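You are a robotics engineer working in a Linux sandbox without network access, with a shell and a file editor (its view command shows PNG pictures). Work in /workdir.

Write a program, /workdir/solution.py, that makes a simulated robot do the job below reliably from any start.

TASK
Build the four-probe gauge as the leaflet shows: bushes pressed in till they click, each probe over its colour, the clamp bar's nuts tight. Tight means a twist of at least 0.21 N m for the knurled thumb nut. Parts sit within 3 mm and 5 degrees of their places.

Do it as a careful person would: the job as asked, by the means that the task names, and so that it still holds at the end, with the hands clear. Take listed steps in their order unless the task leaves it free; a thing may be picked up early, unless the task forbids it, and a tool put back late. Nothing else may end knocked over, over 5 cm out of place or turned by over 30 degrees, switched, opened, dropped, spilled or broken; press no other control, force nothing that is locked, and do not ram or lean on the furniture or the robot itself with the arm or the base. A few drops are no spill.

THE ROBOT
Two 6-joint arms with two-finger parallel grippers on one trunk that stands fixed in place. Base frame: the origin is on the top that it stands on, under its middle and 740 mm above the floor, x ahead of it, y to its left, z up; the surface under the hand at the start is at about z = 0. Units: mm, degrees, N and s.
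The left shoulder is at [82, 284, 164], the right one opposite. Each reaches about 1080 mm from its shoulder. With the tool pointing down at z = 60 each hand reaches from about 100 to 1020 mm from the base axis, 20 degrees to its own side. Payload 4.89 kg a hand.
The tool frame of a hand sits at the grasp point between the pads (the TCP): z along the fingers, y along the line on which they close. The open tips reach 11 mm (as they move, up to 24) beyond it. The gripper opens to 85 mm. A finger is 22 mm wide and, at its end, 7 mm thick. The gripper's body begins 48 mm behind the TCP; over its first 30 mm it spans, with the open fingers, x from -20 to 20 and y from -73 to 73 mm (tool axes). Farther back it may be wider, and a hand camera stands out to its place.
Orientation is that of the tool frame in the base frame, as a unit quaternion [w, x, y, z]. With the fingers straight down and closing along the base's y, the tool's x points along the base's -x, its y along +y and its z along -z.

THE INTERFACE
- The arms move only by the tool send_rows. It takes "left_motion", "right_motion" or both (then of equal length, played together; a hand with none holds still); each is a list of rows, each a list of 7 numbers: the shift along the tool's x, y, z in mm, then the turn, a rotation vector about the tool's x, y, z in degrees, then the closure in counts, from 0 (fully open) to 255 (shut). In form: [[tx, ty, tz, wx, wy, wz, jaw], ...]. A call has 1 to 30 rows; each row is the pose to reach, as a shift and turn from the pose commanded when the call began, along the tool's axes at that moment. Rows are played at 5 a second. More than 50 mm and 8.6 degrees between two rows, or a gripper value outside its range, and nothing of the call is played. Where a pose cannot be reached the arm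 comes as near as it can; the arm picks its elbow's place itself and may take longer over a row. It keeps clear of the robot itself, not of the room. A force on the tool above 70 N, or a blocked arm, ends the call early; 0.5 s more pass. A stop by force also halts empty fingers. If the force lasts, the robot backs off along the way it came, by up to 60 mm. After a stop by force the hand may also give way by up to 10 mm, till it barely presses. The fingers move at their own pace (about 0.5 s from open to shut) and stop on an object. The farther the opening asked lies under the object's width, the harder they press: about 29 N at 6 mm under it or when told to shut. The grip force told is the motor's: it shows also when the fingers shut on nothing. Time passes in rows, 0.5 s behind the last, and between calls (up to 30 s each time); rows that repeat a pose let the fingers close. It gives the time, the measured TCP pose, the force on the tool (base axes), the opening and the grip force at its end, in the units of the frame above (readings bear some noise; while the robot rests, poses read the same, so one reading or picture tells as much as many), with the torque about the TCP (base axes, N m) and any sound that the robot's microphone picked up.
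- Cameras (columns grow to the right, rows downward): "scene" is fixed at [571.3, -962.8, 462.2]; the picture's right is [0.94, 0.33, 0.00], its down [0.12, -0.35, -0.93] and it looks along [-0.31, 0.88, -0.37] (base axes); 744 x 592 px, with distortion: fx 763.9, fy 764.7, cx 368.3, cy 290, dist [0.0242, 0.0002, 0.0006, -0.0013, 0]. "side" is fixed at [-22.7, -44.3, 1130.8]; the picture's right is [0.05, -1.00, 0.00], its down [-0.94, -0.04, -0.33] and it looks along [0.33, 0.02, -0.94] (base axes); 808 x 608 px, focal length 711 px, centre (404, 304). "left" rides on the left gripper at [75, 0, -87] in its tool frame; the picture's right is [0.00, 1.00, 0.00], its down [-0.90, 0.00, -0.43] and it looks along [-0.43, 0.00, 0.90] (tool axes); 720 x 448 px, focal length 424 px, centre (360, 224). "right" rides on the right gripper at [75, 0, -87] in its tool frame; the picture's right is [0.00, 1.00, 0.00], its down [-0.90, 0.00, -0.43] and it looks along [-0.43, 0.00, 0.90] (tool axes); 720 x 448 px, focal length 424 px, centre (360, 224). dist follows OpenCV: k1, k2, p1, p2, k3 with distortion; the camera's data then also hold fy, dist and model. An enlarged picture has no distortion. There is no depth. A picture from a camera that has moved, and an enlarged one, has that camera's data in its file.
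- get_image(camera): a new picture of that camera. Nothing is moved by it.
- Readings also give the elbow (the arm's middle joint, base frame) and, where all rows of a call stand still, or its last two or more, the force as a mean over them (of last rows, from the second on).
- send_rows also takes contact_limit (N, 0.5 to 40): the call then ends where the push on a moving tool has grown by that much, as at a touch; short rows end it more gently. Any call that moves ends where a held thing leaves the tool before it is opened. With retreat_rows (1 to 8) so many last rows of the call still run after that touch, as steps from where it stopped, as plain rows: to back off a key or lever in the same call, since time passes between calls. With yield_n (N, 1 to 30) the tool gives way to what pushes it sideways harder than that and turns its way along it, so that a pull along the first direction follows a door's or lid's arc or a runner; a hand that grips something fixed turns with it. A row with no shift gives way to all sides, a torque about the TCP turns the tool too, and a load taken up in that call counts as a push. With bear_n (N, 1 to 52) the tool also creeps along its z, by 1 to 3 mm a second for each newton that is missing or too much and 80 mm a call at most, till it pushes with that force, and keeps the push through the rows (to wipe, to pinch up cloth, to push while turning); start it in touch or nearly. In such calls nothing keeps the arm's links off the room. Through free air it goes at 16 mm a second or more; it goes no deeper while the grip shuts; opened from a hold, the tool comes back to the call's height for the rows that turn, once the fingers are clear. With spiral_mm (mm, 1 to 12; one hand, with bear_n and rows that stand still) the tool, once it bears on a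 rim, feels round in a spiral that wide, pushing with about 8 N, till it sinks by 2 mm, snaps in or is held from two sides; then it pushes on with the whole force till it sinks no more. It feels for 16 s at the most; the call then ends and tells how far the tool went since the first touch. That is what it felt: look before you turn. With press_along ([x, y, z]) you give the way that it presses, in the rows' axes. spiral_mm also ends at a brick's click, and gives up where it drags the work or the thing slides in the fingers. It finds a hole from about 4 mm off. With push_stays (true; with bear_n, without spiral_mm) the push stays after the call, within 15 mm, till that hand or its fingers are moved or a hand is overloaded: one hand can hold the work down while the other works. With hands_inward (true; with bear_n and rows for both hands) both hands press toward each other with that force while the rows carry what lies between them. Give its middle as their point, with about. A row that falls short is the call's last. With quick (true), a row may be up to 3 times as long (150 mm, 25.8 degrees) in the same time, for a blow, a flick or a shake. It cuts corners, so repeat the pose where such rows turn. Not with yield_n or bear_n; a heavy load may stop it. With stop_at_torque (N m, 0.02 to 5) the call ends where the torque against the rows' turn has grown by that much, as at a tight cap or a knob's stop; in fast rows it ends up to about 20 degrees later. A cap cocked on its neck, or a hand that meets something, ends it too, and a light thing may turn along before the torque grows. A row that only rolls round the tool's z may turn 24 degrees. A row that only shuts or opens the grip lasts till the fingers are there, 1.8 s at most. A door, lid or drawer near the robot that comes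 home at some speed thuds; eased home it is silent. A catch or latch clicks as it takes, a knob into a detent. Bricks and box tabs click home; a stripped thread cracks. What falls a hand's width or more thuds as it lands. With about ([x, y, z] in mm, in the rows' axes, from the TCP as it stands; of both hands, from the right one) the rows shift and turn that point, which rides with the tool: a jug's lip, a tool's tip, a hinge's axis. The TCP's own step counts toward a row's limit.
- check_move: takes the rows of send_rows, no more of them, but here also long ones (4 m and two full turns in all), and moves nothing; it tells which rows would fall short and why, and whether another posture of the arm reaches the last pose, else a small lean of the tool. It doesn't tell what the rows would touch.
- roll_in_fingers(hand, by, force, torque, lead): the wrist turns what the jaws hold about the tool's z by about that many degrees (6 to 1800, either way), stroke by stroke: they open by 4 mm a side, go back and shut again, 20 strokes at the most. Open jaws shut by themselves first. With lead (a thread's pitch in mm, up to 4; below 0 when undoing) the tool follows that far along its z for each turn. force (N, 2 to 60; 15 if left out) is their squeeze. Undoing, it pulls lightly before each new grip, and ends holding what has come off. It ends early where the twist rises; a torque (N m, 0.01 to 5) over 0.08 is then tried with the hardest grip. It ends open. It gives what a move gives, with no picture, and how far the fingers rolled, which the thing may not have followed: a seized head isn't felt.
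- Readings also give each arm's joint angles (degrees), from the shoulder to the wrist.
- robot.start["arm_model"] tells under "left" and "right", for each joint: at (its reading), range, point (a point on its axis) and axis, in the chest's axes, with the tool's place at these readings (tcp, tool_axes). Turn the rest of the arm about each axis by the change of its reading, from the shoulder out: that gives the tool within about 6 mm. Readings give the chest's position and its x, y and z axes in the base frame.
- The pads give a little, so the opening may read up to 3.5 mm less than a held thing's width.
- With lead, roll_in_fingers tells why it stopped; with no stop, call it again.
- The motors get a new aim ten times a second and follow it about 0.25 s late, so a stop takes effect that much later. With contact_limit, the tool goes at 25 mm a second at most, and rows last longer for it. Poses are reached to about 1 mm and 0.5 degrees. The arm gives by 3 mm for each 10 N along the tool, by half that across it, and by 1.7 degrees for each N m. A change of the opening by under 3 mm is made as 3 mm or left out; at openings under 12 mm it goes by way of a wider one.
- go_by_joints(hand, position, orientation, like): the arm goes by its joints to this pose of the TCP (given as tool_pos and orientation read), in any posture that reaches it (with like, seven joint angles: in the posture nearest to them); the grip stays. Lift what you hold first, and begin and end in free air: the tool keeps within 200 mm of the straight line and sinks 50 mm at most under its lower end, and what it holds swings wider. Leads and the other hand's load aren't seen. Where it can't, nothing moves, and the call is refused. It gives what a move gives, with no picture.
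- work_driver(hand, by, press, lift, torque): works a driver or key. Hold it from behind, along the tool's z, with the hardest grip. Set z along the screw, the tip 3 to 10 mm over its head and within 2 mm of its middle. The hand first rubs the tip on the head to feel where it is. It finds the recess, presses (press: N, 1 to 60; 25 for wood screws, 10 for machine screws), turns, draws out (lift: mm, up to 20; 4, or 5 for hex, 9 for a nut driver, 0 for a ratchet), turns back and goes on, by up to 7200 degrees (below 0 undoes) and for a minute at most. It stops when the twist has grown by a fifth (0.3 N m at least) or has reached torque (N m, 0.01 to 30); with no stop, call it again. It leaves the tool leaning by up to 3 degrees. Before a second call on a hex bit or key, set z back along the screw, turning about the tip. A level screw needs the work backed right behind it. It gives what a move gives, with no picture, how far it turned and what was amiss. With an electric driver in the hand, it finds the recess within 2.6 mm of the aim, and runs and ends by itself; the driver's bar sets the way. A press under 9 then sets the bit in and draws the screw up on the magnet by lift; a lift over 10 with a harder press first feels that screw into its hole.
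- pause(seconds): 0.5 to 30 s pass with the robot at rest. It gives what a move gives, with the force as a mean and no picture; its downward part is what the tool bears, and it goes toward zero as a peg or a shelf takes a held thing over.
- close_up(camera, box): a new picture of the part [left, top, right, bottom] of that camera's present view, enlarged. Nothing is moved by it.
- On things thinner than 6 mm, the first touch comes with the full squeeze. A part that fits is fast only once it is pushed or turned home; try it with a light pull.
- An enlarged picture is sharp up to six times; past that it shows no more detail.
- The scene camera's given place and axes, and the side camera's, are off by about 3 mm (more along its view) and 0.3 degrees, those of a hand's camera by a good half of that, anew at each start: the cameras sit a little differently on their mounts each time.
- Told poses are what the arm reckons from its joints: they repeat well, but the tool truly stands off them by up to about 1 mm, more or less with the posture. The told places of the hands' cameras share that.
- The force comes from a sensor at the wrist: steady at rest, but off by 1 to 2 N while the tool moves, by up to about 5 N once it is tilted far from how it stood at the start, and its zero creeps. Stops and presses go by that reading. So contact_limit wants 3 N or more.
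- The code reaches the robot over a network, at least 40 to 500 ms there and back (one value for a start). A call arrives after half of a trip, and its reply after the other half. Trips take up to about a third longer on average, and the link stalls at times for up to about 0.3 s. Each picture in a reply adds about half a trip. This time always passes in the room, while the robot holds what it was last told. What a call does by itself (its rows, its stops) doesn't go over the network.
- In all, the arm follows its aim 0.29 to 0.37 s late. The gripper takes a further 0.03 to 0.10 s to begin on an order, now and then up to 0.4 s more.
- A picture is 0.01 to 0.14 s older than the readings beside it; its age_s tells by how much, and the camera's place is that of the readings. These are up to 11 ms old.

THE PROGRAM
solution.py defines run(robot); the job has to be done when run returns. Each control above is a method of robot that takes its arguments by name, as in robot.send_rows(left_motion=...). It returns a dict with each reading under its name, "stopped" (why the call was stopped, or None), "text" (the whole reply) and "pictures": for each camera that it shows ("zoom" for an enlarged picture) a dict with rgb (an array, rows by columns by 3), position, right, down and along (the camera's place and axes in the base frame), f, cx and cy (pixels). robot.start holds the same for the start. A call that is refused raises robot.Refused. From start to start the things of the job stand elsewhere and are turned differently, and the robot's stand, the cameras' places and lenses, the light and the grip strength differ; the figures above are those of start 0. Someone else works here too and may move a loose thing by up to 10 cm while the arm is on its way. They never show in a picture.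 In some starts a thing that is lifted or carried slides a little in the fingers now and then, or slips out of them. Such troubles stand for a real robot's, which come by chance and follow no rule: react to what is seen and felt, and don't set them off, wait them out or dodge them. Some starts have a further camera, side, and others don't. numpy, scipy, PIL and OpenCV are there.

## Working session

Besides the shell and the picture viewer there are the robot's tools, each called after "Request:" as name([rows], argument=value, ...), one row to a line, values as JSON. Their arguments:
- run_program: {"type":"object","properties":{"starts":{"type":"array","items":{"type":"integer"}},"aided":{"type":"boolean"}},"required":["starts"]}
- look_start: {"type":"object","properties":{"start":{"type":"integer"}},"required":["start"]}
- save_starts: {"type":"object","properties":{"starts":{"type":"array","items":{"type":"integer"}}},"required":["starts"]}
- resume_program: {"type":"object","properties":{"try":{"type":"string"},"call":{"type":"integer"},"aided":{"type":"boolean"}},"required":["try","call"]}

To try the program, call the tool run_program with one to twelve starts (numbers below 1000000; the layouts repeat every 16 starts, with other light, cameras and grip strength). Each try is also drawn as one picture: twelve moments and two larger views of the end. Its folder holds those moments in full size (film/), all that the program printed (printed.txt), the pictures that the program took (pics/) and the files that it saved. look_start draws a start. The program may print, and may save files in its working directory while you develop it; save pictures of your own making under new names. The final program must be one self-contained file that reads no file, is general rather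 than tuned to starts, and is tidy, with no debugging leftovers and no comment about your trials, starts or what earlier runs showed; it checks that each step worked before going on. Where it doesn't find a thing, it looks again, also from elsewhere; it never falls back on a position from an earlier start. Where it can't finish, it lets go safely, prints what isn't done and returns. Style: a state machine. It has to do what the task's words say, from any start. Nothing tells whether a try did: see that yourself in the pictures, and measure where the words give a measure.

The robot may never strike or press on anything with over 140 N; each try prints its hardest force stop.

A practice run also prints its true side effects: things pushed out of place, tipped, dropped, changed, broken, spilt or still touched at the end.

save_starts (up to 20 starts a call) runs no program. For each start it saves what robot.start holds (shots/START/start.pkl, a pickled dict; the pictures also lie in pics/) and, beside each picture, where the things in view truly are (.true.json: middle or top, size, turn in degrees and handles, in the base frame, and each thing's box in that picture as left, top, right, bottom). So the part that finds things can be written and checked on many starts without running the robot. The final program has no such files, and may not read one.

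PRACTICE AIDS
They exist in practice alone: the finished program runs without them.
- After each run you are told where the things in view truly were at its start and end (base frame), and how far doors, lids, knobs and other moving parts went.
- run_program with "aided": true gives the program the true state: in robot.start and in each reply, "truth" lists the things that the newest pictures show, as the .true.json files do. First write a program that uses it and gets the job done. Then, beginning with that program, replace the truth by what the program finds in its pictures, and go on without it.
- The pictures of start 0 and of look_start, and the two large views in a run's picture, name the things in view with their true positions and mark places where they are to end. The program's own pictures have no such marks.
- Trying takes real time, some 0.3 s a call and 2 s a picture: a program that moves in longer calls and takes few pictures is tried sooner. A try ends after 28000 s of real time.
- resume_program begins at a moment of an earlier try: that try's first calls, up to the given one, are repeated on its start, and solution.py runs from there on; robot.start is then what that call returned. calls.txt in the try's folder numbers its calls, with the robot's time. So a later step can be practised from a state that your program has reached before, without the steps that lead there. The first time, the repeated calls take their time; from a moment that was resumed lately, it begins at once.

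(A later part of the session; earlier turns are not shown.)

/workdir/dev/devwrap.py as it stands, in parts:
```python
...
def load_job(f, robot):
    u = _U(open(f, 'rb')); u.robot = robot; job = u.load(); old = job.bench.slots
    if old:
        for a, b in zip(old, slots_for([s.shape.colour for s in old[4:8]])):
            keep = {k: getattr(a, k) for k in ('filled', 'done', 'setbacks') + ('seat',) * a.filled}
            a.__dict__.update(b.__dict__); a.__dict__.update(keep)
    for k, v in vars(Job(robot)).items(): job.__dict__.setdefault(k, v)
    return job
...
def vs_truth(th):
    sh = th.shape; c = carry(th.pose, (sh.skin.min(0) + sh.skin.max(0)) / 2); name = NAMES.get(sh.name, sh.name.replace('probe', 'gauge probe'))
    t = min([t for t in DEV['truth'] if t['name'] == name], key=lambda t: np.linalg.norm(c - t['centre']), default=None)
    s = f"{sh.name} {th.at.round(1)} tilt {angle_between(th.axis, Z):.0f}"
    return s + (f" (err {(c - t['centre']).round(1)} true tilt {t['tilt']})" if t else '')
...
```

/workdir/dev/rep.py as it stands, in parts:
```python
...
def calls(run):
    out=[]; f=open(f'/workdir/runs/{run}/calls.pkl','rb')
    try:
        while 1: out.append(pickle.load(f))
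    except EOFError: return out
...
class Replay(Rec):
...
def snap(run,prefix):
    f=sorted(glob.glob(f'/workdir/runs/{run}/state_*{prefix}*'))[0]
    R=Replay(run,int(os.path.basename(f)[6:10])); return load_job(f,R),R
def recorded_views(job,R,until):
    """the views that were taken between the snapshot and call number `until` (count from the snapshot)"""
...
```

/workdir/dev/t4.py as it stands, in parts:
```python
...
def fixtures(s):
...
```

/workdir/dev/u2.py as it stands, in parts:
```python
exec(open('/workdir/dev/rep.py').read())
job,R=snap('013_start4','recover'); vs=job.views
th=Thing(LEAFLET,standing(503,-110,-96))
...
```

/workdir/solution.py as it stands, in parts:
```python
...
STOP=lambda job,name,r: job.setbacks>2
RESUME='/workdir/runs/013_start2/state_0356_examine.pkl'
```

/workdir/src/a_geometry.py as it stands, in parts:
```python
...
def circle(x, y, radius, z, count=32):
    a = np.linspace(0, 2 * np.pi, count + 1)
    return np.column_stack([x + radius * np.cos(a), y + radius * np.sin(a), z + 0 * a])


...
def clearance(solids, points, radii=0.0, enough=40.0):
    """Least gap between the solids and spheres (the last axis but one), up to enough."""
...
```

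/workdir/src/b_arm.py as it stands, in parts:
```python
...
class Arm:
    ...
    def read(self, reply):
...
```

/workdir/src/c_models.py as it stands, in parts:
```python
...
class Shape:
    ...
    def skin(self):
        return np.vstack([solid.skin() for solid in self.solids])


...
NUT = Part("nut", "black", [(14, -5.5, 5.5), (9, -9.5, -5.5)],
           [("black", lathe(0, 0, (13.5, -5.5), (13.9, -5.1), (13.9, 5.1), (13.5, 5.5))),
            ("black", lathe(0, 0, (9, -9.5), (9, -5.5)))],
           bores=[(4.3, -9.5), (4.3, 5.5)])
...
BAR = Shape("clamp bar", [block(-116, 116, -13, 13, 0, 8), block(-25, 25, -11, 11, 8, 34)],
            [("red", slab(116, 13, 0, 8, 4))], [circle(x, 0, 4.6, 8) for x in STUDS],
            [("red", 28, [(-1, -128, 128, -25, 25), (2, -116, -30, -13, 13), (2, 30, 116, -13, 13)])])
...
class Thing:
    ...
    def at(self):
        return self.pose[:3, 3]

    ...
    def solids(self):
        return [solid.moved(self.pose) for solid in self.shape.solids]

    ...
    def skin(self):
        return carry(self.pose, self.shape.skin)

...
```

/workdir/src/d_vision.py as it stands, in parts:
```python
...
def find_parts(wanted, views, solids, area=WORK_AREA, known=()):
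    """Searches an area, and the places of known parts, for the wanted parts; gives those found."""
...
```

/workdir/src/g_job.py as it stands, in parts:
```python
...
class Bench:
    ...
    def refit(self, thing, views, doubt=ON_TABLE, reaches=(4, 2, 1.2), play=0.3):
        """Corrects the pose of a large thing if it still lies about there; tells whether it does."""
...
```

```bash
cd /workdir; d=$(ls -d runs/* | tail -1); echo $d; grep -v "fit refit\|STATE choose" $d/log.txt | sed 's/stopped in row//; s/: the force on the tool changed.*asked.*\( HEARD\)/\1/; s/: the force on the tool changed.*//' | cut -c1-250
```

```text
runs/014_start2
[ 356   477s] STATE examine nut at -102 mm
[ 362   486s]       part 0.77 nut [ 263.1 -398.9   15.7] tilt 3 (err [ 0.2  1.1 -2.3] true tilt 0)
[ 362   486s]       part 0.77 nut [ 263.1 -398.9   15.7] tilt 3 (err [ 0.1  1.2 -2.3] true tilt 0)
[ 362   486s] STATE pick nut at -102 mm
[ 362   487s]       grasp 0.7s right cost 1.1 direct True w 28.0 open 41.0 tilt 10 lean 12 camside False at [-5.  -0.  17.5] tcp [ 261.39 -399.84   33.79]
[ 366   495s]       fit pick q 0.72 moved [ 1.1  0.5 -0.2] 1.1deg nut [ 264.2 -398.5   15.4] tilt 2 (err [ 1.3  1.6 -2.6] true tilt 0)
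[ 368   498s]     send_rows right {'contact_limit': 6} [262.6, -399.7, 33.5] F [0.6, -1.1, 1.5] gap 40.7 0.1  
[ 370   503s]     send_rows right {'contact_limit': 25} [262.9, -399.8, 72.9] F [0.6, -1.1, 0.0] gap 27.2 21.7  
[ 371   505s] STATE insert nut at -102 mm
[ 374   509s]       load [-4.89  0.29 17.19] axis [ 0.17  0.   -0.99] lean 9.8 [0.76] nut [ 267.3 -175.8  168. ] tilt 1 (err [ 1.3  0.2 -2. ] true tilt 1)
[ 377   512s]       load [-4.93  0.28 17.18] axis [ 0.17  0.   -0.99] lean 9.8 [0.75] nut [ 267.8 -175.6  154.2] tilt 0 (err [ 0.8  0.4 -1.8] true tilt 1)
[ 379   516s]     send_rows right {'contact_limit': 7} [266.2, -176.2, 156.0] F [3.6, -1.5, 1.8] gap 27.2 21.0  
[ 381   522s]     send_rows right {'contact_limit': 4} [266.4, -176.7, 155.8] F [1.4, -0.6, 1.1] gap 27.2 21.6 STOP  8 (right hand)
[ 383   526s]     send_rows right {'contact_limit': 4} [266.0, -176.2, 155.8] F [3.9, -2.2, 0.8] gap 27.2 21.3 STOP  5 (right hand)
[ 387   532s] STATE confirm nut at +102 mm
[ 389   534s]       fit sits q 0.89 moved [ 0.6 -0.2 -2.9] 1.1deg nut [ 267.7 -175.8  136.4] tilt 1 (err [-0.3  0.2 -0.6] true tilt 0)
[ 393   539s]       fit sits q 0.91 moved [ 0.2 -0.3 -2.4] 1.0deg nut [ 267.8 -175.9  136.7] tilt 1 (err [-0.2  0.2 -0.3] true tilt 0)
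[ 393   539s] STATE tighten nut at +102 mm
[ 396   543s]     send_rows right {'contact_limit': 6} [267.4, -175.1, 154.8] F [0.3, -0.3, 1.3] gap 40.0 0.1  
[ 397   597s]     roll_in_fingers right {'hand': 'right', 'by': 1800, 'torque': 0.3, 'lead': 1.25} [268.0, -175.0, 151.8] F [-0.4, -0.6, 0.5] gap 41.6 0.1  
[ 397   597s]        clock: 895.5 left_tool_pos: [320.2, 609.8, 269.8] left_orientation: [0.0, 0.002, 1.0, 0.001] left_wrist_force: [0.5, -0.2, -0.2] left_mean force: [0.43, 0.21, -0.12] left_wrist_torque: [0.04, 0.06, 0.03] left_finger_gap: 85.3 lef
[ 398   658s]     roll_in_fingers right {'hand': 'right', 'by': 1800, 'torque': 0.3, 'lead': 1.25} [266.6, -176.5, 148.7] F [0.0, -0.9, 1.0] gap 41.2 0.1  
[ 398   658s]        clock: 956.0 left_tool_pos: [320.2, 609.8, 269.8] left_orientation: [0.0, 0.002, 1.0, 0.001] left_wrist_force: [0.2, -0.1, -0.3] left_mean force: [0.38, 0.14, -0.03] left_wrist_torque: [0.02, 0.01, 0.03] left_finger_gap: 85.3 lef
[ 399   702s]     roll_in_fingers right {'hand': 'right', 'by': 1800, 'torque': 0.3, 'lead': 1.25} [266.6, -176.1, 147.1] F [0.0, -0.5, 0.7] gap 41.2 0.1 STOP the twist at the wrist rose to the torque asked for 
[ 399   702s]        clock: 991.4 left_tool_pos: [320.2, 609.8, 269.8] left_orientation: [0.0, 0.002, 1.0, 0.001] left_wrist_force: [0.3, 0.2, -0.3] left_mean force: [0.38, 0.21, -0.05] left_wrist_torque: [-0.02, 0.01, 0.04] left_finger_gap: 85.3 lef
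[ 400   703s] STATE examine nut at -102 mm
[ 406   714s]       part 0.80 nut [ 400.3 -280.    16.2] tilt 1 (err [ 0.3  0.1 -1.8] true tilt 0)
[ 406   714s]       part 0.80 nut [ 400.2 -280.    16.2] tilt 1 (err [ 0.2  0.1 -1.8] true tilt 0)
[ 406   714s] STATE pick nut at -102 mm
[ 406   715s]       grasp 1.7s right cost 0.1 direct True w 28.0 open 41.0 tilt 0 lean 1 camside True at [ 0.  -0.  16.5] tcp [ 400.36 -280.     32.7 ]
[ 410   723s]       fit pick q 0.59 moved [-0.4 -0.7  0.3] 0.1deg nut [ 399.9 -280.7   16.5] tilt 1 (err [-0.1 -0.6 -1.5] true tilt 0)
[ 412   726s]     send_rows right {'contact_limit': 6} [400.0, -280.5, 32.6] F [0.3, -0.5, 0.9] gap 41.2 0.0  
[ 414   731s]     send_rows right {'contact_limit': 25} [400.2, -280.7, 72.6] F [0.1, -0.4, 0.4] gap 27.6 21.2  
[ 415   733s] STATE insert nut at -102 mm
[ 418   737s]       load [-0.69  0.19 15.75] axis [-0.01 -0.   -1.  ] lean 0.8 [0.83] nut [238.9  25.8 167.3] tilt 0 (err [-0.1 -1.2 -0.7] true tilt 1)
[ 421   740s]       load [-0.7   0.18 15.74] axis [-0.02 -0.   -1.  ] lean 1.1 [0.78] nut [240.   25.4 153.8] tilt 1 (err [ 0.  -1.5 -0.2] true tilt 1)
[ 423   745s]     send_rows right {'contact_limit': 7} [238.8, 25.6, 152.9] F [-3.3, -2.3, 1.0] gap 27.6 20.7  
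[ 425   753s]     send_rows right {'contact_limit': 4} [238.7, 25.4, 153.3] F [-0.3, -0.1, 0.9] gap 27.6 21.3 STOP  8 (right hand)
[ 427   760s]     send_rows right {'contact_limit': 4} [238.8, 25.9, 153.4] F [-0.6, -0.8, 0.9] gap 27.6 20.9 STOP  7 (right hand)
[ 431   766s] STATE confirm nut at -102 mm
[ 433   768s]       fit sits q 0.81 moved [-0.3 -0.1 -3.2] 1.4deg nut [238.4  25.2 136.4] tilt 1 (err [ 0.5 -0.8 -0.6] true tilt 0)
[ 437   773s]       fit sits q 0.86 moved [ 0.2  0.  -2.9] 1.3deg nut [238.5  25.4 136.7] tilt 1 (err [ 0.5 -0.5 -0.3] true tilt 0)
[ 437   773s] TROUBLE the nut at -102 mm is not in its place
[ 437   773s] STATE recover nut at -102 mm
[ 437   773s] STATE survey nut at -102 mm
[ 462   798s] STATE list_parts nut at -102 mm
[ 462   799s]       part 0.38 nut [230.8  24.2 144. ] tilt 91 (err [-5.3 -1.6  9.1] true tilt 0)
[ 462   799s]       part 0.29 nut [ 604.6 -327.6   75.4] tilt 138 (err [ 338.9 -151.6  -50.1] true tilt 0)
[ 462   799s] STATE examine nut at -102 mm
[ 468   809s]       part 0.78 nut [237.7  25.  137. ] tilt 1 (err [-0.3 -1.  -0. ] true tilt 0)
[ 468   810s] TROUBLE the nut is not where it was
[ 468   810s] STATE recover nut at -102 mm
[ 468   810s] STATE survey nut at -102 mm
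[ 494   839s] STATE list_parts nut at -102 mm
[ 494   840s]       part 0.34 nut [236.7  34.9 138.4] tilt 86 (err [0.2 7.6 3.3] true tilt 0)
[ 494   840s] TROUBLE no nut is in the pictures
[ 494   840s] STATE recover nut at -102 mm
```

```bash
cd /workdir; export OMP_NUM_THREADS=1 OPENBLAS_NUM_THREADS=1
python3 - <<'P'
exec(open('dev/rep.py').read())
for n,kw,r in calls('014_start2'):
    if n=='roll_in_fingers': print({k:v for k,v in r.items() if k not in('text','pictures','truth') and not k.startswith(('left','chest','right_j','right_e','right_o'))}); 
print(r['text'][:0])
P
cat > dev/ex.py <<'P'
"""re-run all recorded examine states offline; usage: ex.py kind run..."""
exec(open('/workdir/dev/rep.py').read())
log=lambda *a:None
def examines(run,kind=''):
    fs=sorted(glob.glob(f'/workdir/runs/{run}/state_*'),key=os.path.getmtime)
    for f,g in zip(fs,fs[1:]):
        if f.endswith('examine.pkl'):
            job=load_job(f,Replay.__new__(Replay)) if 0 else None
            job,R=snap(run,os.path.basename(f)[6:])
            if kind in job.part.shape.name and job.part.shape is not BAR:
                n=int(os.path.basename(g)[6:10])-int(os.path.basename(f)[6:10])
                yield f,job,recorded_views(job,R,n)
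if __name__=='__main__':
  for run in sys.argv[2:]:
    for f,job,views in examines(run,sys.argv[1]):
        p=job.part; b=job.bench
        for thing in b.fixtures.values():
            if clearance(thing.solids, p.solids[0].skin(), enough=60) < 50: b.refit(thing, views, (1, 1, 0.5, 0, 0, 0.3), (2, 1.2))
        found=find_parts([p.shape],views,b.solids(p),p.at[:2]+[[-40],[40]],[p])
        print(run,os.path.basename(f)[6:10],vs_truth(found[0]) if found else 'NONE',flush=True)
P
python3 dev/ex.py nut 013_start2 013_start4 014_start2 > /tmp/a.txt &
python3 - <<'P' > /tmp/b.txt
import sys; sys.argv=['','nut','013_start2','013_start4','014_start2']
s=open('dev/ex.py').read().replace("log=lambda *a:None","log=lambda *a:None; NUT.edges+=[circle(0,0,13.2,5.5,48),circle(0,0,9,-9.5)]")
exec(s)
P
wait; paste /tmp/a.txt <(cut -c20- /tmp/b.txt)
```

```text
{'stopped': None, 'clock': 895.5, 'right_tool_pos': [268.0, -175.0, 151.8], 'right_wrist_force': [-0.4, -0.6, 0.5], 'right_mean force': [-0.22, -0.76, 0.87], 'right_wrist_torque': [0.09, -0.06, 0.01], 'right_finger_gap': 41.6, 'right_finger_force': 0.1, 'fingers rolled': 950.0, 'strokes': 6}
{'stopped': None, 'clock': 956.0, 'right_tool_pos': [266.6, -176.5, 148.7], 'right_wrist_force': [0.0, -0.9, 1.0], 'right_mean force': [-0.01, -0.84, 1.13], 'right_wrist_torque': [0.13, -0.02, -0.01], 'right_finger_gap': 41.2, 'right_finger_force': 0.1, 'fingers rolled': 900.0, 'strokes': 6}
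{'stopped': 'the twist at the wrist rose to the torque asked for', 'clock': 991.4, 'right_tool_pos': [266.6, -176.1, 147.1], 'right_wrist_force': [0.0, -0.5, 0.7], 'right_mean force': [0.06, -0.36, 0.82], 'right_wrist_torque': [0.08, 0.01, 0.01], 'right_finger_gap': 41.2, 'right_finger_force': 0.1, 'fingers rolled': 306.0, 'strokes': 4}

013_start2 0356 nut [ 263.2 -399.    16.1] tilt 3 (err [ 0.3  1.1 -1.9] true tilt 0)	 [ 263.2 -399.    16.3] tilt 2 (err [ 0.3  1.1 -1.7] true tilt 0)
013_start2 0413 nut [ 400.4 -279.9   16.7] tilt 1 (err [ 0.4  0.1 -1.3] true tilt 0)	 [ 400.4 -279.9   16.8] tilt 1 (err [ 0.4  0.1 -1.2] true tilt 0)
013_start2 0470 nut [ 243.9 -288.6   11.6] tilt 179 (err [-0.2  0.4 -2.4] true tilt 180)	 [ 243.9 -288.7   11.6] tilt 180 (err [-0.1  0.3 -2.4] true tilt 180)
013_start2 0531 nut [ 416.  -240.9    8.8] tilt 1 (err [-0.1  0.2 -1.2] true tilt 0)	 [ 415.9 -240.8    8.9] tilt 1 (err [-0.1  0.2 -1.1] true tilt 0)
013_start2 0613 nut [ 217.7 -381.5   12.1] tilt 94 (err [-0.5  0.3 -1.8] true tilt 90)	 [ 217.6 -381.8   12.2] tilt 90 (err [-0.6  0.  -1.8] true tilt 90)
013_start4 0566 nut [ 347.1 -380.4   15.8] tilt 2 (err [ 0.1 -0.4 -2.2] true tilt 0)	 [ 347.1 -380.4   16. ] tilt 2 (err [ 0.1 -0.3 -2. ] true tilt 0)
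013_start4 0623 nut [ 180.5 -197.     7.9] tilt 174 (err [-1.6  1.1 -4.1] true tilt 90)	 [ 180.4 -197.1    7.9] tilt 178 (err [-1.5  0.9 -4.1] true tilt 90)
013_start4 0659 nut [ 180.3 -196.7    7.9] tilt 178 (err [-1.8  1.3 -4.1] true tilt 90)	 [ 181.7 -197.4   10.1] tilt 129 (err [ 1.1 -0.  -2.7] true tilt 90)
013_start4 0696 nut [ 180.5 -196.4    8. ] tilt 175 (err [-1.6  1.5 -4. ] true tilt 90)	 [ 180.8 -196.7    8.8] tilt 178 (err [-1.1  1.3 -3.2] true tilt 90)
014_start2 0356 nut [ 263.  -398.9   15.8] tilt 3 (err [ 0.1  1.2 -2.2] true tilt 0)	 [ 263.1 -398.9   15.9] tilt 2 (err [ 0.1  1.1 -2.1] true tilt 0)
014_start2 0400 nut [ 400.3 -280.    16.2] tilt 1 (err [ 0.3  0.1 -1.8] true tilt 0)	 [ 400.3 -279.9   16.4] tilt 1 (err [ 0.3  0.1 -1.6] true tilt 0)
014_start2 0462 NONE	E
```

```bash
cd /workdir && wc -l src/*.py && cat src/g_job.py
```

```text
  199 src/a_geometry.py
  168 src/b_arm.py
  152 src/c_models.py
  427 src/d_vision.py
  171 src/e_motion.py
  250 src/f_plan.py
  484 src/g_job.py
 1851 total
# --------------------------------------------------------------------------------------------
# The job
# --------------------------------------------------------------------------------------------

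PRESS_FORCE, NUT_TORQUE = 34.0, 0.30
MOST_SETBACKS, MOST_SETBACKS_PER_SLOT = 30, 9
# Where a part is tried when it lands on the rim: slacks along and across the camera's line of sight.
SEARCH_PATTERN = np.array([(0, 0), (1, 0), (-1, 0), (0, 1), (0, -1), (2, 0), (-2, 0), (3, 0), (-3, 0)])


class Bench:
    """What is known to be where."""

    def __init__(self):
        self.fixtures, self.loose, self.slots = {}, [], []

    @property
    def frame(self):
        return self.fixtures[FRAME]

    def seated(self, slot):
        return Thing(slot.shape, self.frame.pose @ slot.seat)

    def fitted(self, but=None):
        return [self.seated(slot) for slot in self.slots if slot.filled and slot is not but]

    def fixed_solids(self, but=None):
        solids = solids_of(thing for thing in self.fixtures.values() if thing is not but)
        leaflet = self.fixtures.get(LEAFLET)
        if not leaflet:
            solids.append(block(0, 400, -1500, 1500, -200, 0).moved(shift(390, 0, 0) @ turn(Y, -62)))
        elif leaflet is not but:
            solids.append(block(-232, 232, 0, 312, -120, 9).moved(leaflet.pose @ LEAFLET_FACE))
        return solids + solids_of(self.fitted(but))

    def solids(self, but=None):
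        """Everything on the table but one thing, or but the part in one slot."""
        return self.fixed_solids(but) + solids_of(thing for thing in self.loose if thing is not but)

    def refit(self, thing, views, doubt=ON_TABLE, reaches=(4, 2, 1.2), play=0.3):
        """Corrects the pose of a large thing if it still lies about there; tells whether it does."""
        trial = Thing(thing.shape, thing.pose)
        if fit(trial, views, self.solids(thing), doubt, reaches, play) < 0.4:
            return False
        thing.pose = trial.pose
        return True


class State(enum.Enum):
    WITHDRAW = enum.auto()
    SURVEY = enum.auto()
    CALIBRATE = enum.auto()
    LIST_PARTS = enum.auto()
    CHOOSE = enum.auto()
    EXAMINE = enum.auto()
    PICK = enum.auto()
    LAY_OUT = enum.auto()
    INSERT = enum.auto()
    CONFIRM = enum.auto()
    PRESS = enum.auto()
    TIGHTEN = enum.auto()
    INSPECT = enum.auto()
    RECOVER = enum.auto()
    FINISH = enum.auto()


class Job:
    """Each state is a method that does its step, checks it and gives the next state."""

    def __init__(self, robot):
        self.body, self.bench = Body(robot), Bench()
        self.planner = Planner(self.body, self.bench)
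        self.views, self.calibrated = [], False
        self.slot = self.part = self.grip = None
        self.setbacks = self.vain_surveys = 0

    def run(self, state=State.WITHDRAW):
        while state:
            try:
                state = getattr(self, state.name.lower())()
            except Trouble as trouble:
                print(f"{state.name.lower()}: {trouble}")
                self.setbacks += 1
                if self.slot:
                    self.slot.setbacks += 1
                if state is State.FINISH:
                    return
                spent = self.setbacks > MOST_SETBACKS or self.slot and self.slot.setbacks > MOST_SETBACKS_PER_SLOT
                state = State.FINISH if spent else State.RECOVER

    # ----- helpers

    def open_slots(self, shape=None):
        """The empty slots of the step that is due; with a shape, those for that part."""
        due = next(slot for slot in self.bench.slots if not slot.done).shape.name.split()[-1]
        return [slot for slot in self.bench.slots
                if not slot.filled and slot.shape.name.endswith(due) and shape in (None, slot.shape)]

    def holder(self):
        return next((arm for arm in self.body.arms if arm.load), None)

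    def check_grip(self, arm):
        if not -4.0 < arm.opening - self.grip.width < 2.0 or arm.squeeze < 6:
            name, arm.load = arm.load.shape.name, None
            raise Trouble(f"the {name} is not in the fingers")

    def look_round(self, points, solids, count, height=None, distance=0.0, arms=None):
        """Pictures of some points from different sides."""
        for arm in arms or self.body.nearest_first(points.mean(0)):
            poses = self.planner.viewpoints(arm, points, solids, count, distance)
            if len(poses) == count:
                views = []
                for pose in poses:
                    self.body.travel(arm, pose, self.bench.solids(), None if arm.load else FULL_OPENING)
                    views.append(self.body.look(arm, points.mean(0), height))
                return views
        raise Trouble("no hand can get a view of the place")

    def follow_frame(self, views):
        if not self.bench.refit(self.bench.frame, views, (2, 2, 0.3, 0, 0, 1)):
            raise Trouble("the frame is not where it was")

    def measure_load(self, arm):
        """Finds how the held part sits in the fingers: about as it was taken, unless it has slid."""
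        body, solids = self.body, self.bench.solids()
        taken, shape = self.grip.load.moved(arm.pose), arm.load.shape
        if shape is BAR:
            views, doubt = [body.look(arm, at_load=True)], np.array([0.3, 1, 0.7, 2, 0.3, 0.5])
            slides = [shift(0, y, z) for y in (0, -5, 5) for z in (0, -5)]
        else:
            tip = taken.at + shape.tip * taken.axis
            windows = [((taken.at + tip) / 2, shape.top - shape.tip + 40)]
            windows += [(taken.at, 42), (tip, 42)] * (shape.kind == "probe")
            views = [body.look(arm, target, height, True) for target, height in windows]
            doubt = np.array([0.6, 0.3, 0.6, 0.4, 2, 0])
            slides = [shift(x, 0, z) for x, z in ((0, 0), (4, 0), (-4, 0), (0, 4), (0, -4), (0, -8))]
            slides += [turn(Y, tilt) for tilt in (-24, -16, -8, 8, 16, 24)]
        seen = Thing(shape, taken.pose)
        agreement = fit(seen, views, solids, doubt, (2.5, 1.2, 0.8), 0.01)
        if agreement < 0.5 or np.any(np.greater(gap_between(taken.pose, seen.pose), (1.5, 4))):
            for slide in slides:
                slid = Thing(shape, taken.pose @ slide)
                score = fit(slid, views, solids, 3 * doubt, (3, 1.5, 0.8), 0.01)
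                score -= 0.012 * np.linalg.norm(slid.at - taken.at)
                if score > max(agreement, 0.35):
                    agreement, seen = score, slid
                    self.grip.load = slid.moved(inverse(arm.pose))
        arm.load = (seen if agreement > 0.3 else taken).moved(inverse(arm.pose))

    def on_stud(self, arm):
        """Whether the stud holds the nut in the fingers from two sides."""
        start, held = lifted(arm.commanded, 0.7), True
        for sign in (1, -1):
            self.body.glide(arm, [start])
            held = held and self.body.creep(arm, shift(*2.4 * sign * self.bench.frame.pose[:3, 0]) @ start, 0.3, 4)
        self.body.glide(arm, [start])
        return held

    def let_go(self, arm):
        self.body.set_jaw(arm, self.grip.width + RELEASE)
        arm.load = None
        self.body.glide(arm, [lifted(arm.commanded, 20)], 8)
        self.body.rise(arm)

    def sits(self, slot, views):
        """Whether the pictures show a slot's part in its place."""
        seated, solids = self.bench.seated(slot), self.bench.solids(slot)
        thing = Thing(slot.shape, seated.pose)
        agreement = fit(thing, views, solids, (1, 1, 3, 2, 2, 0), (3, 1.5, 1), 0.3)
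        off = np.abs(thing.at - seated.at)
        return agreement > 0.4 and off[:2].max() < 2.2 and off[2] < 2.8 and angle_between(thing.axis, Z) < 8

    # ----- states

    def withdraw(self):
        """The hands start under the shelf, so they first come straight back."""
        for arm in self.body.arms:
            x, y, z = arm.pose[:3, 3]
            self.body.glide(arm, line_between(arm.commanded, shift(min(x, 350), y, min(z, 300)) @ FINGERS_DOWN, 20))
        return State.SURVEY

    def survey(self):
        """Pictures the whole table and finds the large things on it."""
        body, bench = self.body, self.bench
        self.views = []
        for arm in sorted(body.arms, key=lambda arm: gap_between(arm.pose, body.parking(arm))[0], reverse=True):
            lanes = (330, 170, 20) if arm.side > 0 else (-430, -270, -110)
            poses = [shift(365, y, 250) @ FINGERS_DOWN for y in lanes]
            poses += [shift(280, y, 240) @ FINGERS_DOWN @ turn(Y, 17) for y in lanes[::-1]]
            for pose in poses:
                if self.vain_surveys:
                    aside = shift(*body.chance.uniform(-60, 60, 2), 0) @ pose @ turn(Z, body.chance.uniform(-90, 90))
                    pose = aside if body.leeway(arm, aside[None], FULL_OPENING, bench.solids())[0] > 3 else pose
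                body.travel(arm, raised(pose, FULL_OPENING, arm.load), bench.solids(), None if arm.load else FULL_OPENING)
                self.views.append(body.look(arm))
            if arm.white is None:
                arm.white = table_white(self.views[-len(poses):])
        self.vain_surveys += 1
        bench.loose = []
        for shape in (FRAME, BUSH_BOARD, BAR_BOARD, LEAFLET):
            old = bench.fixtures.get(shape)
            if old and bench.refit(old, self.views):
                continue
            new = find_fixture(shape, self.views, solids_of(thing for thing in bench.fixtures.values() if thing is not old))
            if new and old and new.pose[:3, 0] @ old.pose[:3, 0] < 0 and shape is FRAME:
                new.pose = new.pose @ turn(Z, 180)
            if new:
                bench.fixtures[shape] = new
            elif not old and (shape is FRAME or self.vain_surveys < 3):
                raise Trouble(f"the {shape.name} is not in the pictures")
        return State.LIST_PARTS if self.calibrated else State.CALIBRATE

    def calibrate(self):
        """Looks at the frame from all round: that tells how the cameras sit, and the probes' colours."""
        bench = self.bench
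        for arm in self.body.arms[::-1]:
            views = []
            for side in (-15, 15):
                under_beam = carry(bench.frame.pose, [(x, side, 30) for x in HOLES])
                views += self.look_round(under_beam, bench.solids(), 2, distance=290, arms=[arm])
            self.views += views
            mount, frame = arm.mount, Thing(FRAME, bench.frame.pose)
            if fit(frame, views, bench.solids(bench.frame), ON_TABLE, (6, 3, 1.5, 1), 0.3, (2, 2, 2.5, 0.2, 0.2, 0.2)) < 0.45:
                arm.mount = mount
                raise Trouble("the frame does not fit the pictures")
            bench.frame.pose = frame.pose
        colours = read_patches(bench.frame, self.views, bench.solids())
        if not colours:
            raise Trouble("the colours on the frame cannot be read")
        bench.slots, self.calibrated = slots_for(colours), True
        for thing in bench.fixtures.values():
            bench.refit(thing, self.views)
        return State.LIST_PARTS

    def list_parts(self):
        """Finds the parts that are still to be fitted."""
        bench, holder = self.bench, self.holder()
        wanted = [slot.shape for slot in bench.slots if not slot.filled]
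        if holder:
            wanted.remove(holder.load.shape)
        if BAR in wanted:
            wanted.remove(BAR)
            bench.loose = list(filter(None, [find_fixture(BAR, self.views, bench.solids())]))
        bench.loose += find_parts(wanted, self.views, bench.solids())
        self.views = []
        for slot, part in itertools.product(bench.slots, list(bench.loose)):
            if (part.shape is slot.shape and not slot.filled and part.axis[2] > 0.98
                    and np.linalg.norm(part.at - bench.seated(slot).at) < 4):
                slot.filled = True
                bench.loose.remove(part)
        return State.CHOOSE

    def choose(self):
        """Decides what comes next, in the leaflet's order."""
        bench = self.bench
        if self.holder():
            return State.INSERT if self.grip.direct else State.LAY_OUT
        self.slot = next((slot for slot in bench.slots if slot.filled and not slot.done), None)
        if self.slot:
            return State.CONFIRM
        if all(slot.done for slot in bench.slots):
            return State.INSPECT
        slots = self.open_slots()
        parts = [part for part in bench.loose if any(part.shape is slot.shape for slot in slots)]
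        self.slot = slots[0]
        if not parts:
            raise Trouble(f"no {slots[0].shape.name} is in the pictures")
        self.vain_surveys, unrest = 0, sum(slot.setbacks for slot in slots)
        self.part = max(parts, key=lambda part: clearance(bench.solids(part), part.at[None] + 8 * Z)
                        + 0.3 * part.at[2] + 15 * unrest * self.body.chance.random())
        self.slot = self.open_slots(self.part.shape)[0]
        return State.EXAMINE

    def examine(self):
        """Measures the chosen part and all that is near it from close by."""
        bench, part = self.bench, self.part
        if part.shape is BAR:
            views = self.look_round(part.skin[::9], bench.solids(part), 2)
            if not bench.refit(part, views, (5, 5, 2, 2, 2, 3)):
                raise Trouble("the clamp bar is not where it was")
            return State.PICK
        head = part.solids[0].skin()
        views = self.look_round(head, bench.solids(part), 3, 130)
        for thing in bench.fixtures.values():
            if clearance(thing.solids, head, enough=60) < 50:
                bench.refit(thing, views, (1, 1, 0.5, 0, 0, 0.3), (2, 1.2))
        near = [other for other in bench.loose if other is not part and other.shape is not BAR
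                and np.linalg.norm(other.at - part.at) < 65]
        for thing in [part] + near + [part] * bool(near):
            reach = 40 if thing is part else 12
            found = find_parts([thing.shape], views, bench.solids(thing), thing.at[:2] + [[-reach], [reach]], [thing])
            if found:
                thing.pose = found[0].pose
            elif thing is part:
                raise Trouble(f"the {part.shape.name} is not where it was")
        return State.PICK

    def pick(self):
        body, bench, part = self.body, self.bench, self.part
        self.grip = grip = self.planner.grasp(part, self.open_slots(part.shape), 0.7 * self.slot.setbacks)
        if not grip:
            raise Trouble(f"the fingers find no room at the {part.shape.name}")
        arm = grip.arm
        body.travel(arm, grip.hover, bench.solids(), grip.opening)
        view = body.look(arm, part.at, None if part.shape is BAR else 100)
        seen = Thing(part.shape, part.pose)
        if (fit(seen, [view], bench.solids(part), (0.7, 0.7, 0.7, 1, 1, 0), (4, 2, 1), 0.01) < 0.3
                or np.linalg.norm(seen.at - part.at) > 3):
            raise Trouble(f"the {part.shape.name} is not where it was")
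        goal = shift(*(seen.at - part.at) * (1, 1, 0)) @ grip.pose
        back = shift(*unit(grip.hover[:3, 3] - grip.pose[:3, 3]) * 24) @ goal
        body.glide(arm, [back], 10)
        if body.creep(arm, goal, 1.5, 6):
            if gap_between(arm.pose, goal)[0] > 3:
                raise Trouble(f"the fingers met something beside the {part.shape.name}")
            body.glide(arm, [lifted(arm.commanded, 1.0)])
        body.set_jaw(arm, grip.width - 8)
        arm.load = self.planner.as_held(seen, arm.pose)
        grip.load = arm.load = arm.load.moved(shift(*(grip.load.at - arm.load.at) * Y))
        self.check_grip(arm)
        bench.loose.remove(part)
        if body.creep(arm, lifted(arm.commanded, 40), 4, 25):
            raise Trouble(f"the {part.shape.name} does not come up freely")
        body.rise(arm)
        self.check_grip(arm)
        return State.INSERT if grip.direct else State.LAY_OUT

    def lay_out(self):
        """Puts the held part down where it can be taken in a better way."""
        body, bench, arm = self.body, self.bench, self.holder()
        rest = self.planner.lay_out(arm, arm.load, self.grip.width, bench.solids())
        if not rest:
            raise Trouble(f"there is no free place for the {arm.load.shape.name}")
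        body.travel(arm, lifted(rest.pose, 20), bench.solids())
        self.check_grip(arm)
        body.creep(arm, rest.pose, 1.5, 5)
        self.part = arm.load.moved(arm.pose)
        bench.loose.append(self.part)
        self.let_go(arm)
        return State.EXAMINE

    def insert(self):
        """Brings the held part over its slot, measures both and lowers it in."""
        body, bench, arm = self.body, self.bench, self.holder()
        slots, plan = self.open_slots(arm.load.shape), None

        def tool_at(height, aside=(0, 0)):
            pose = lifted(bench.frame.pose @ plan.seat @ inverse(arm.load.pose), height)
            across = unit(pose[:3, 1] * (1, 1, 0))
            return shift(*aside[0] * np.cross(across, Z) + aside[1] * across) @ pose

        for _ in range(3):
            plan = self.planner.placement(arm, arm.load, self.grip.width, slots, bench.solids())
            if not plan:
                self.grip.direct = False
                return State.LAY_OUT
            self.slot, slots = plan.slot, [plan.slot]
            above = raised(tool_at(plan.slot.stroke + 14), arm.opening, arm.load)
            if np.all(np.less(gap_between(arm.commanded, above), (6, 5))) and self.views:
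                break
            body.travel(arm, above, bench.solids())
            self.check_grip(arm)
            self.views = [body.look(arm, bench.seated(plan.slot).at)]
            self.follow_frame(self.views)
            self.measure_load(arm)
        views, self.views, stroke = self.views, [], plan.slot.stroke
        entered = min(5.0, stroke / 2)
        for aside in SEARCH_PATTERN * plan.slot.slack:
            body.glide(arm, [tool_at(stroke + 10)], 15)
            self.check_grip(arm)
            self.follow_frame(views + [body.look(arm, bench.seated(plan.slot).at)])
            self.measure_load(arm)
            body.glide(arm, [tool_at(stroke + 4, aside)], 5, 2)
            touched = body.creep(arm, tool_at(max(stroke - 10, plan.drop - 2), aside), 1.0, 7)
            if not touched and stroke - 10 > plan.drop:
                body.creep(arm, tool_at(plan.drop - 0.5, aside), 2.0, 9)
            if (stroke - (arm.pose[2, 3] - tool_at(0)[2, 3]) > entered
                    and (arm.load.shape is not NUT or self.on_stud(arm))):
                break
            body.glide(arm, [lifted(arm.commanded, 6)], 5)
        else:
            self.grip.direct = arm.load.shape is BAR
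            raise Trouble(f"the {plan.slot.name} does not go in")
        for _ in range(3):
            if arm.pose[2, 3] - tool_at(plan.drop)[2, 3] < 2.5:
                break
            body.creep(arm, lifted(arm.commanded, tool_at(plan.drop)[2, 3] - arm.commanded[2, 3]), 1.5, 12)
        self.let_go(arm)
        plan.slot.filled = True
        return State.CONFIRM

    def confirm(self):
        """Looks whether the part that was let go sits in its slot."""
        bench, slot = self.bench, self.slot
        seated, views = bench.seated(slot), []
        arms = sorted(self.body.arms, key=lambda arm: -gap_between(arm.pose, self.body.parking(arm))[0])
        for count in (1, 2):
            views += self.look_round(seated.skin[::3], bench.solids(slot), count, None if slot.shape is BAR else 150, arms=arms)
            self.follow_frame(views)
            if self.sits(slot, views):
                slot.done = slot.shape not in (BUSH, NUT)
                return {BUSH: State.PRESS, NUT: State.TIGHTEN}.get(slot.shape, State.CHOOSE)
        slot.filled = False
        raise Trouble(f"the {slot.name} is not in its place")

    def press(self):
        """Presses a bush home with the shut fingers."""
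        body, bench, slot = self.body, self.bench, self.slot
        top = carry(bench.frame.pose, (slot.seat[0, 3], 0, BUSH_TOP))
        arm, home = self.planner.upright(top, 0, bench.solids(slot))
        body.travel(arm, lifted(home, 7), bench.solids(), 0)
        body.sounds.clear()
        for force in (PRESS_FORCE, 40):
            body.creep(arm, lifted(home, -18), 1.0, force)
            body.glide(arm, [lifted(home, 7)], 5)
            if any("snap" in sound or "click" in sound for sound in body.sounds):
                break
        else:
            body.creep(arm, lifted(home, -4), 0.5, 4)
            if arm.pose[2, 3] > home[2, 3] + 0.7:
                raise Trouble(f"the {slot.name} did not click")
        slot.seat[2, 3], slot.done = BEAM_TOP + BUSH.top, True
        body.rise(arm)
        return State.CHOOSE

    def tighten(self):
        """Runs a nut down its stud till the twist is reached."""
        body, bench, slot = self.body, self.bench, self.slot
        nut, opening = bench.seated(slot), 40
        arm, pose = self.planner.upright(nut.at - 6.5 * Z, opening, bench.solids(slot), 60)
        body.travel(arm, lifted(pose, 20), bench.solids(), opening)
        if body.creep(arm, pose, 2.0, 6):
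            raise Trouble(f"the fingers met something beside the {slot.name}")
        lowest = BAR_TOP - NUT.tip
        for _ in range(6):
            height = arm.pose[2, 3]
            reply = body.call("roll_in_fingers", hand=arm.name, by=1800, torque=NUT_TORQUE, lead=THREAD_PITCH)
            arm.commanded, arm.jaw = arm.pose, arm.opening
            slot.seat[2, 3] = max(slot.seat[2, 3] + arm.pose[2, 3] - height, lowest)
            if "rose to the torque" in reply["text"] or slot.seat[2, 3] <= lowest and arm.pose[2, 3] < pose[2, 3] - 13:
                break
        body.rise(arm)
        if "rose to the torque" not in reply["text"]:
            raise Trouble(f"the {slot.name} did not come tight")
        slot.done = True
        return State.CHOOSE

    def inspect(self):
        """Looks the finished gauge over."""
        bench = self.bench
        heads = carry(bench.frame.pose, [(x, y, 85) for x in HOLES for y in (-10, 10)])
        views = self.look_round(heads, bench.solids(), 3, 190)
        self.follow_frame(views)
        for slot in bench.slots:
            if not self.sits(slot, views):
                print(f"not seen in its place: {slot.name}")
        return State.FINISH

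    def recover(self):
        """Frees the hands, keeping a part that is still held, and starts from a fresh look."""
        body = self.body
        for arm in body.arms:
            if arm.load and abs(arm.opening - self.grip.width + 1) > 3:
                arm.load = None
            top = raised(arm.commanded, arm.opening, arm.load)
            if top[2, 3] > arm.commanded[2, 3] + 2:
                if not arm.load and arm.jaw < arm.opening - 3:
                    body.set_jaw(arm, arm.opening + 5)
                if body.creep(arm, top, 5, 25) and arm.load:
                    self.let_go(arm)
        return State.SURVEY

    def finish(self):
        """Tells what is not done, puts down what is held and takes the hands away."""
        undone = [slot.name for slot in self.bench.slots if not slot.done] if self.bench.slots else ["everything"]
        print("not done: " + ", ".join(undone) if undone else "the gauge is built")
        if self.holder():
            self.lay_out()
        for arm in sorted(self.body.arms, key=lambda arm: arm.pose[2, 3]):
            self.body.park(arm, self.bench.solids())


def run(robot):
    Job(robot).run()
```

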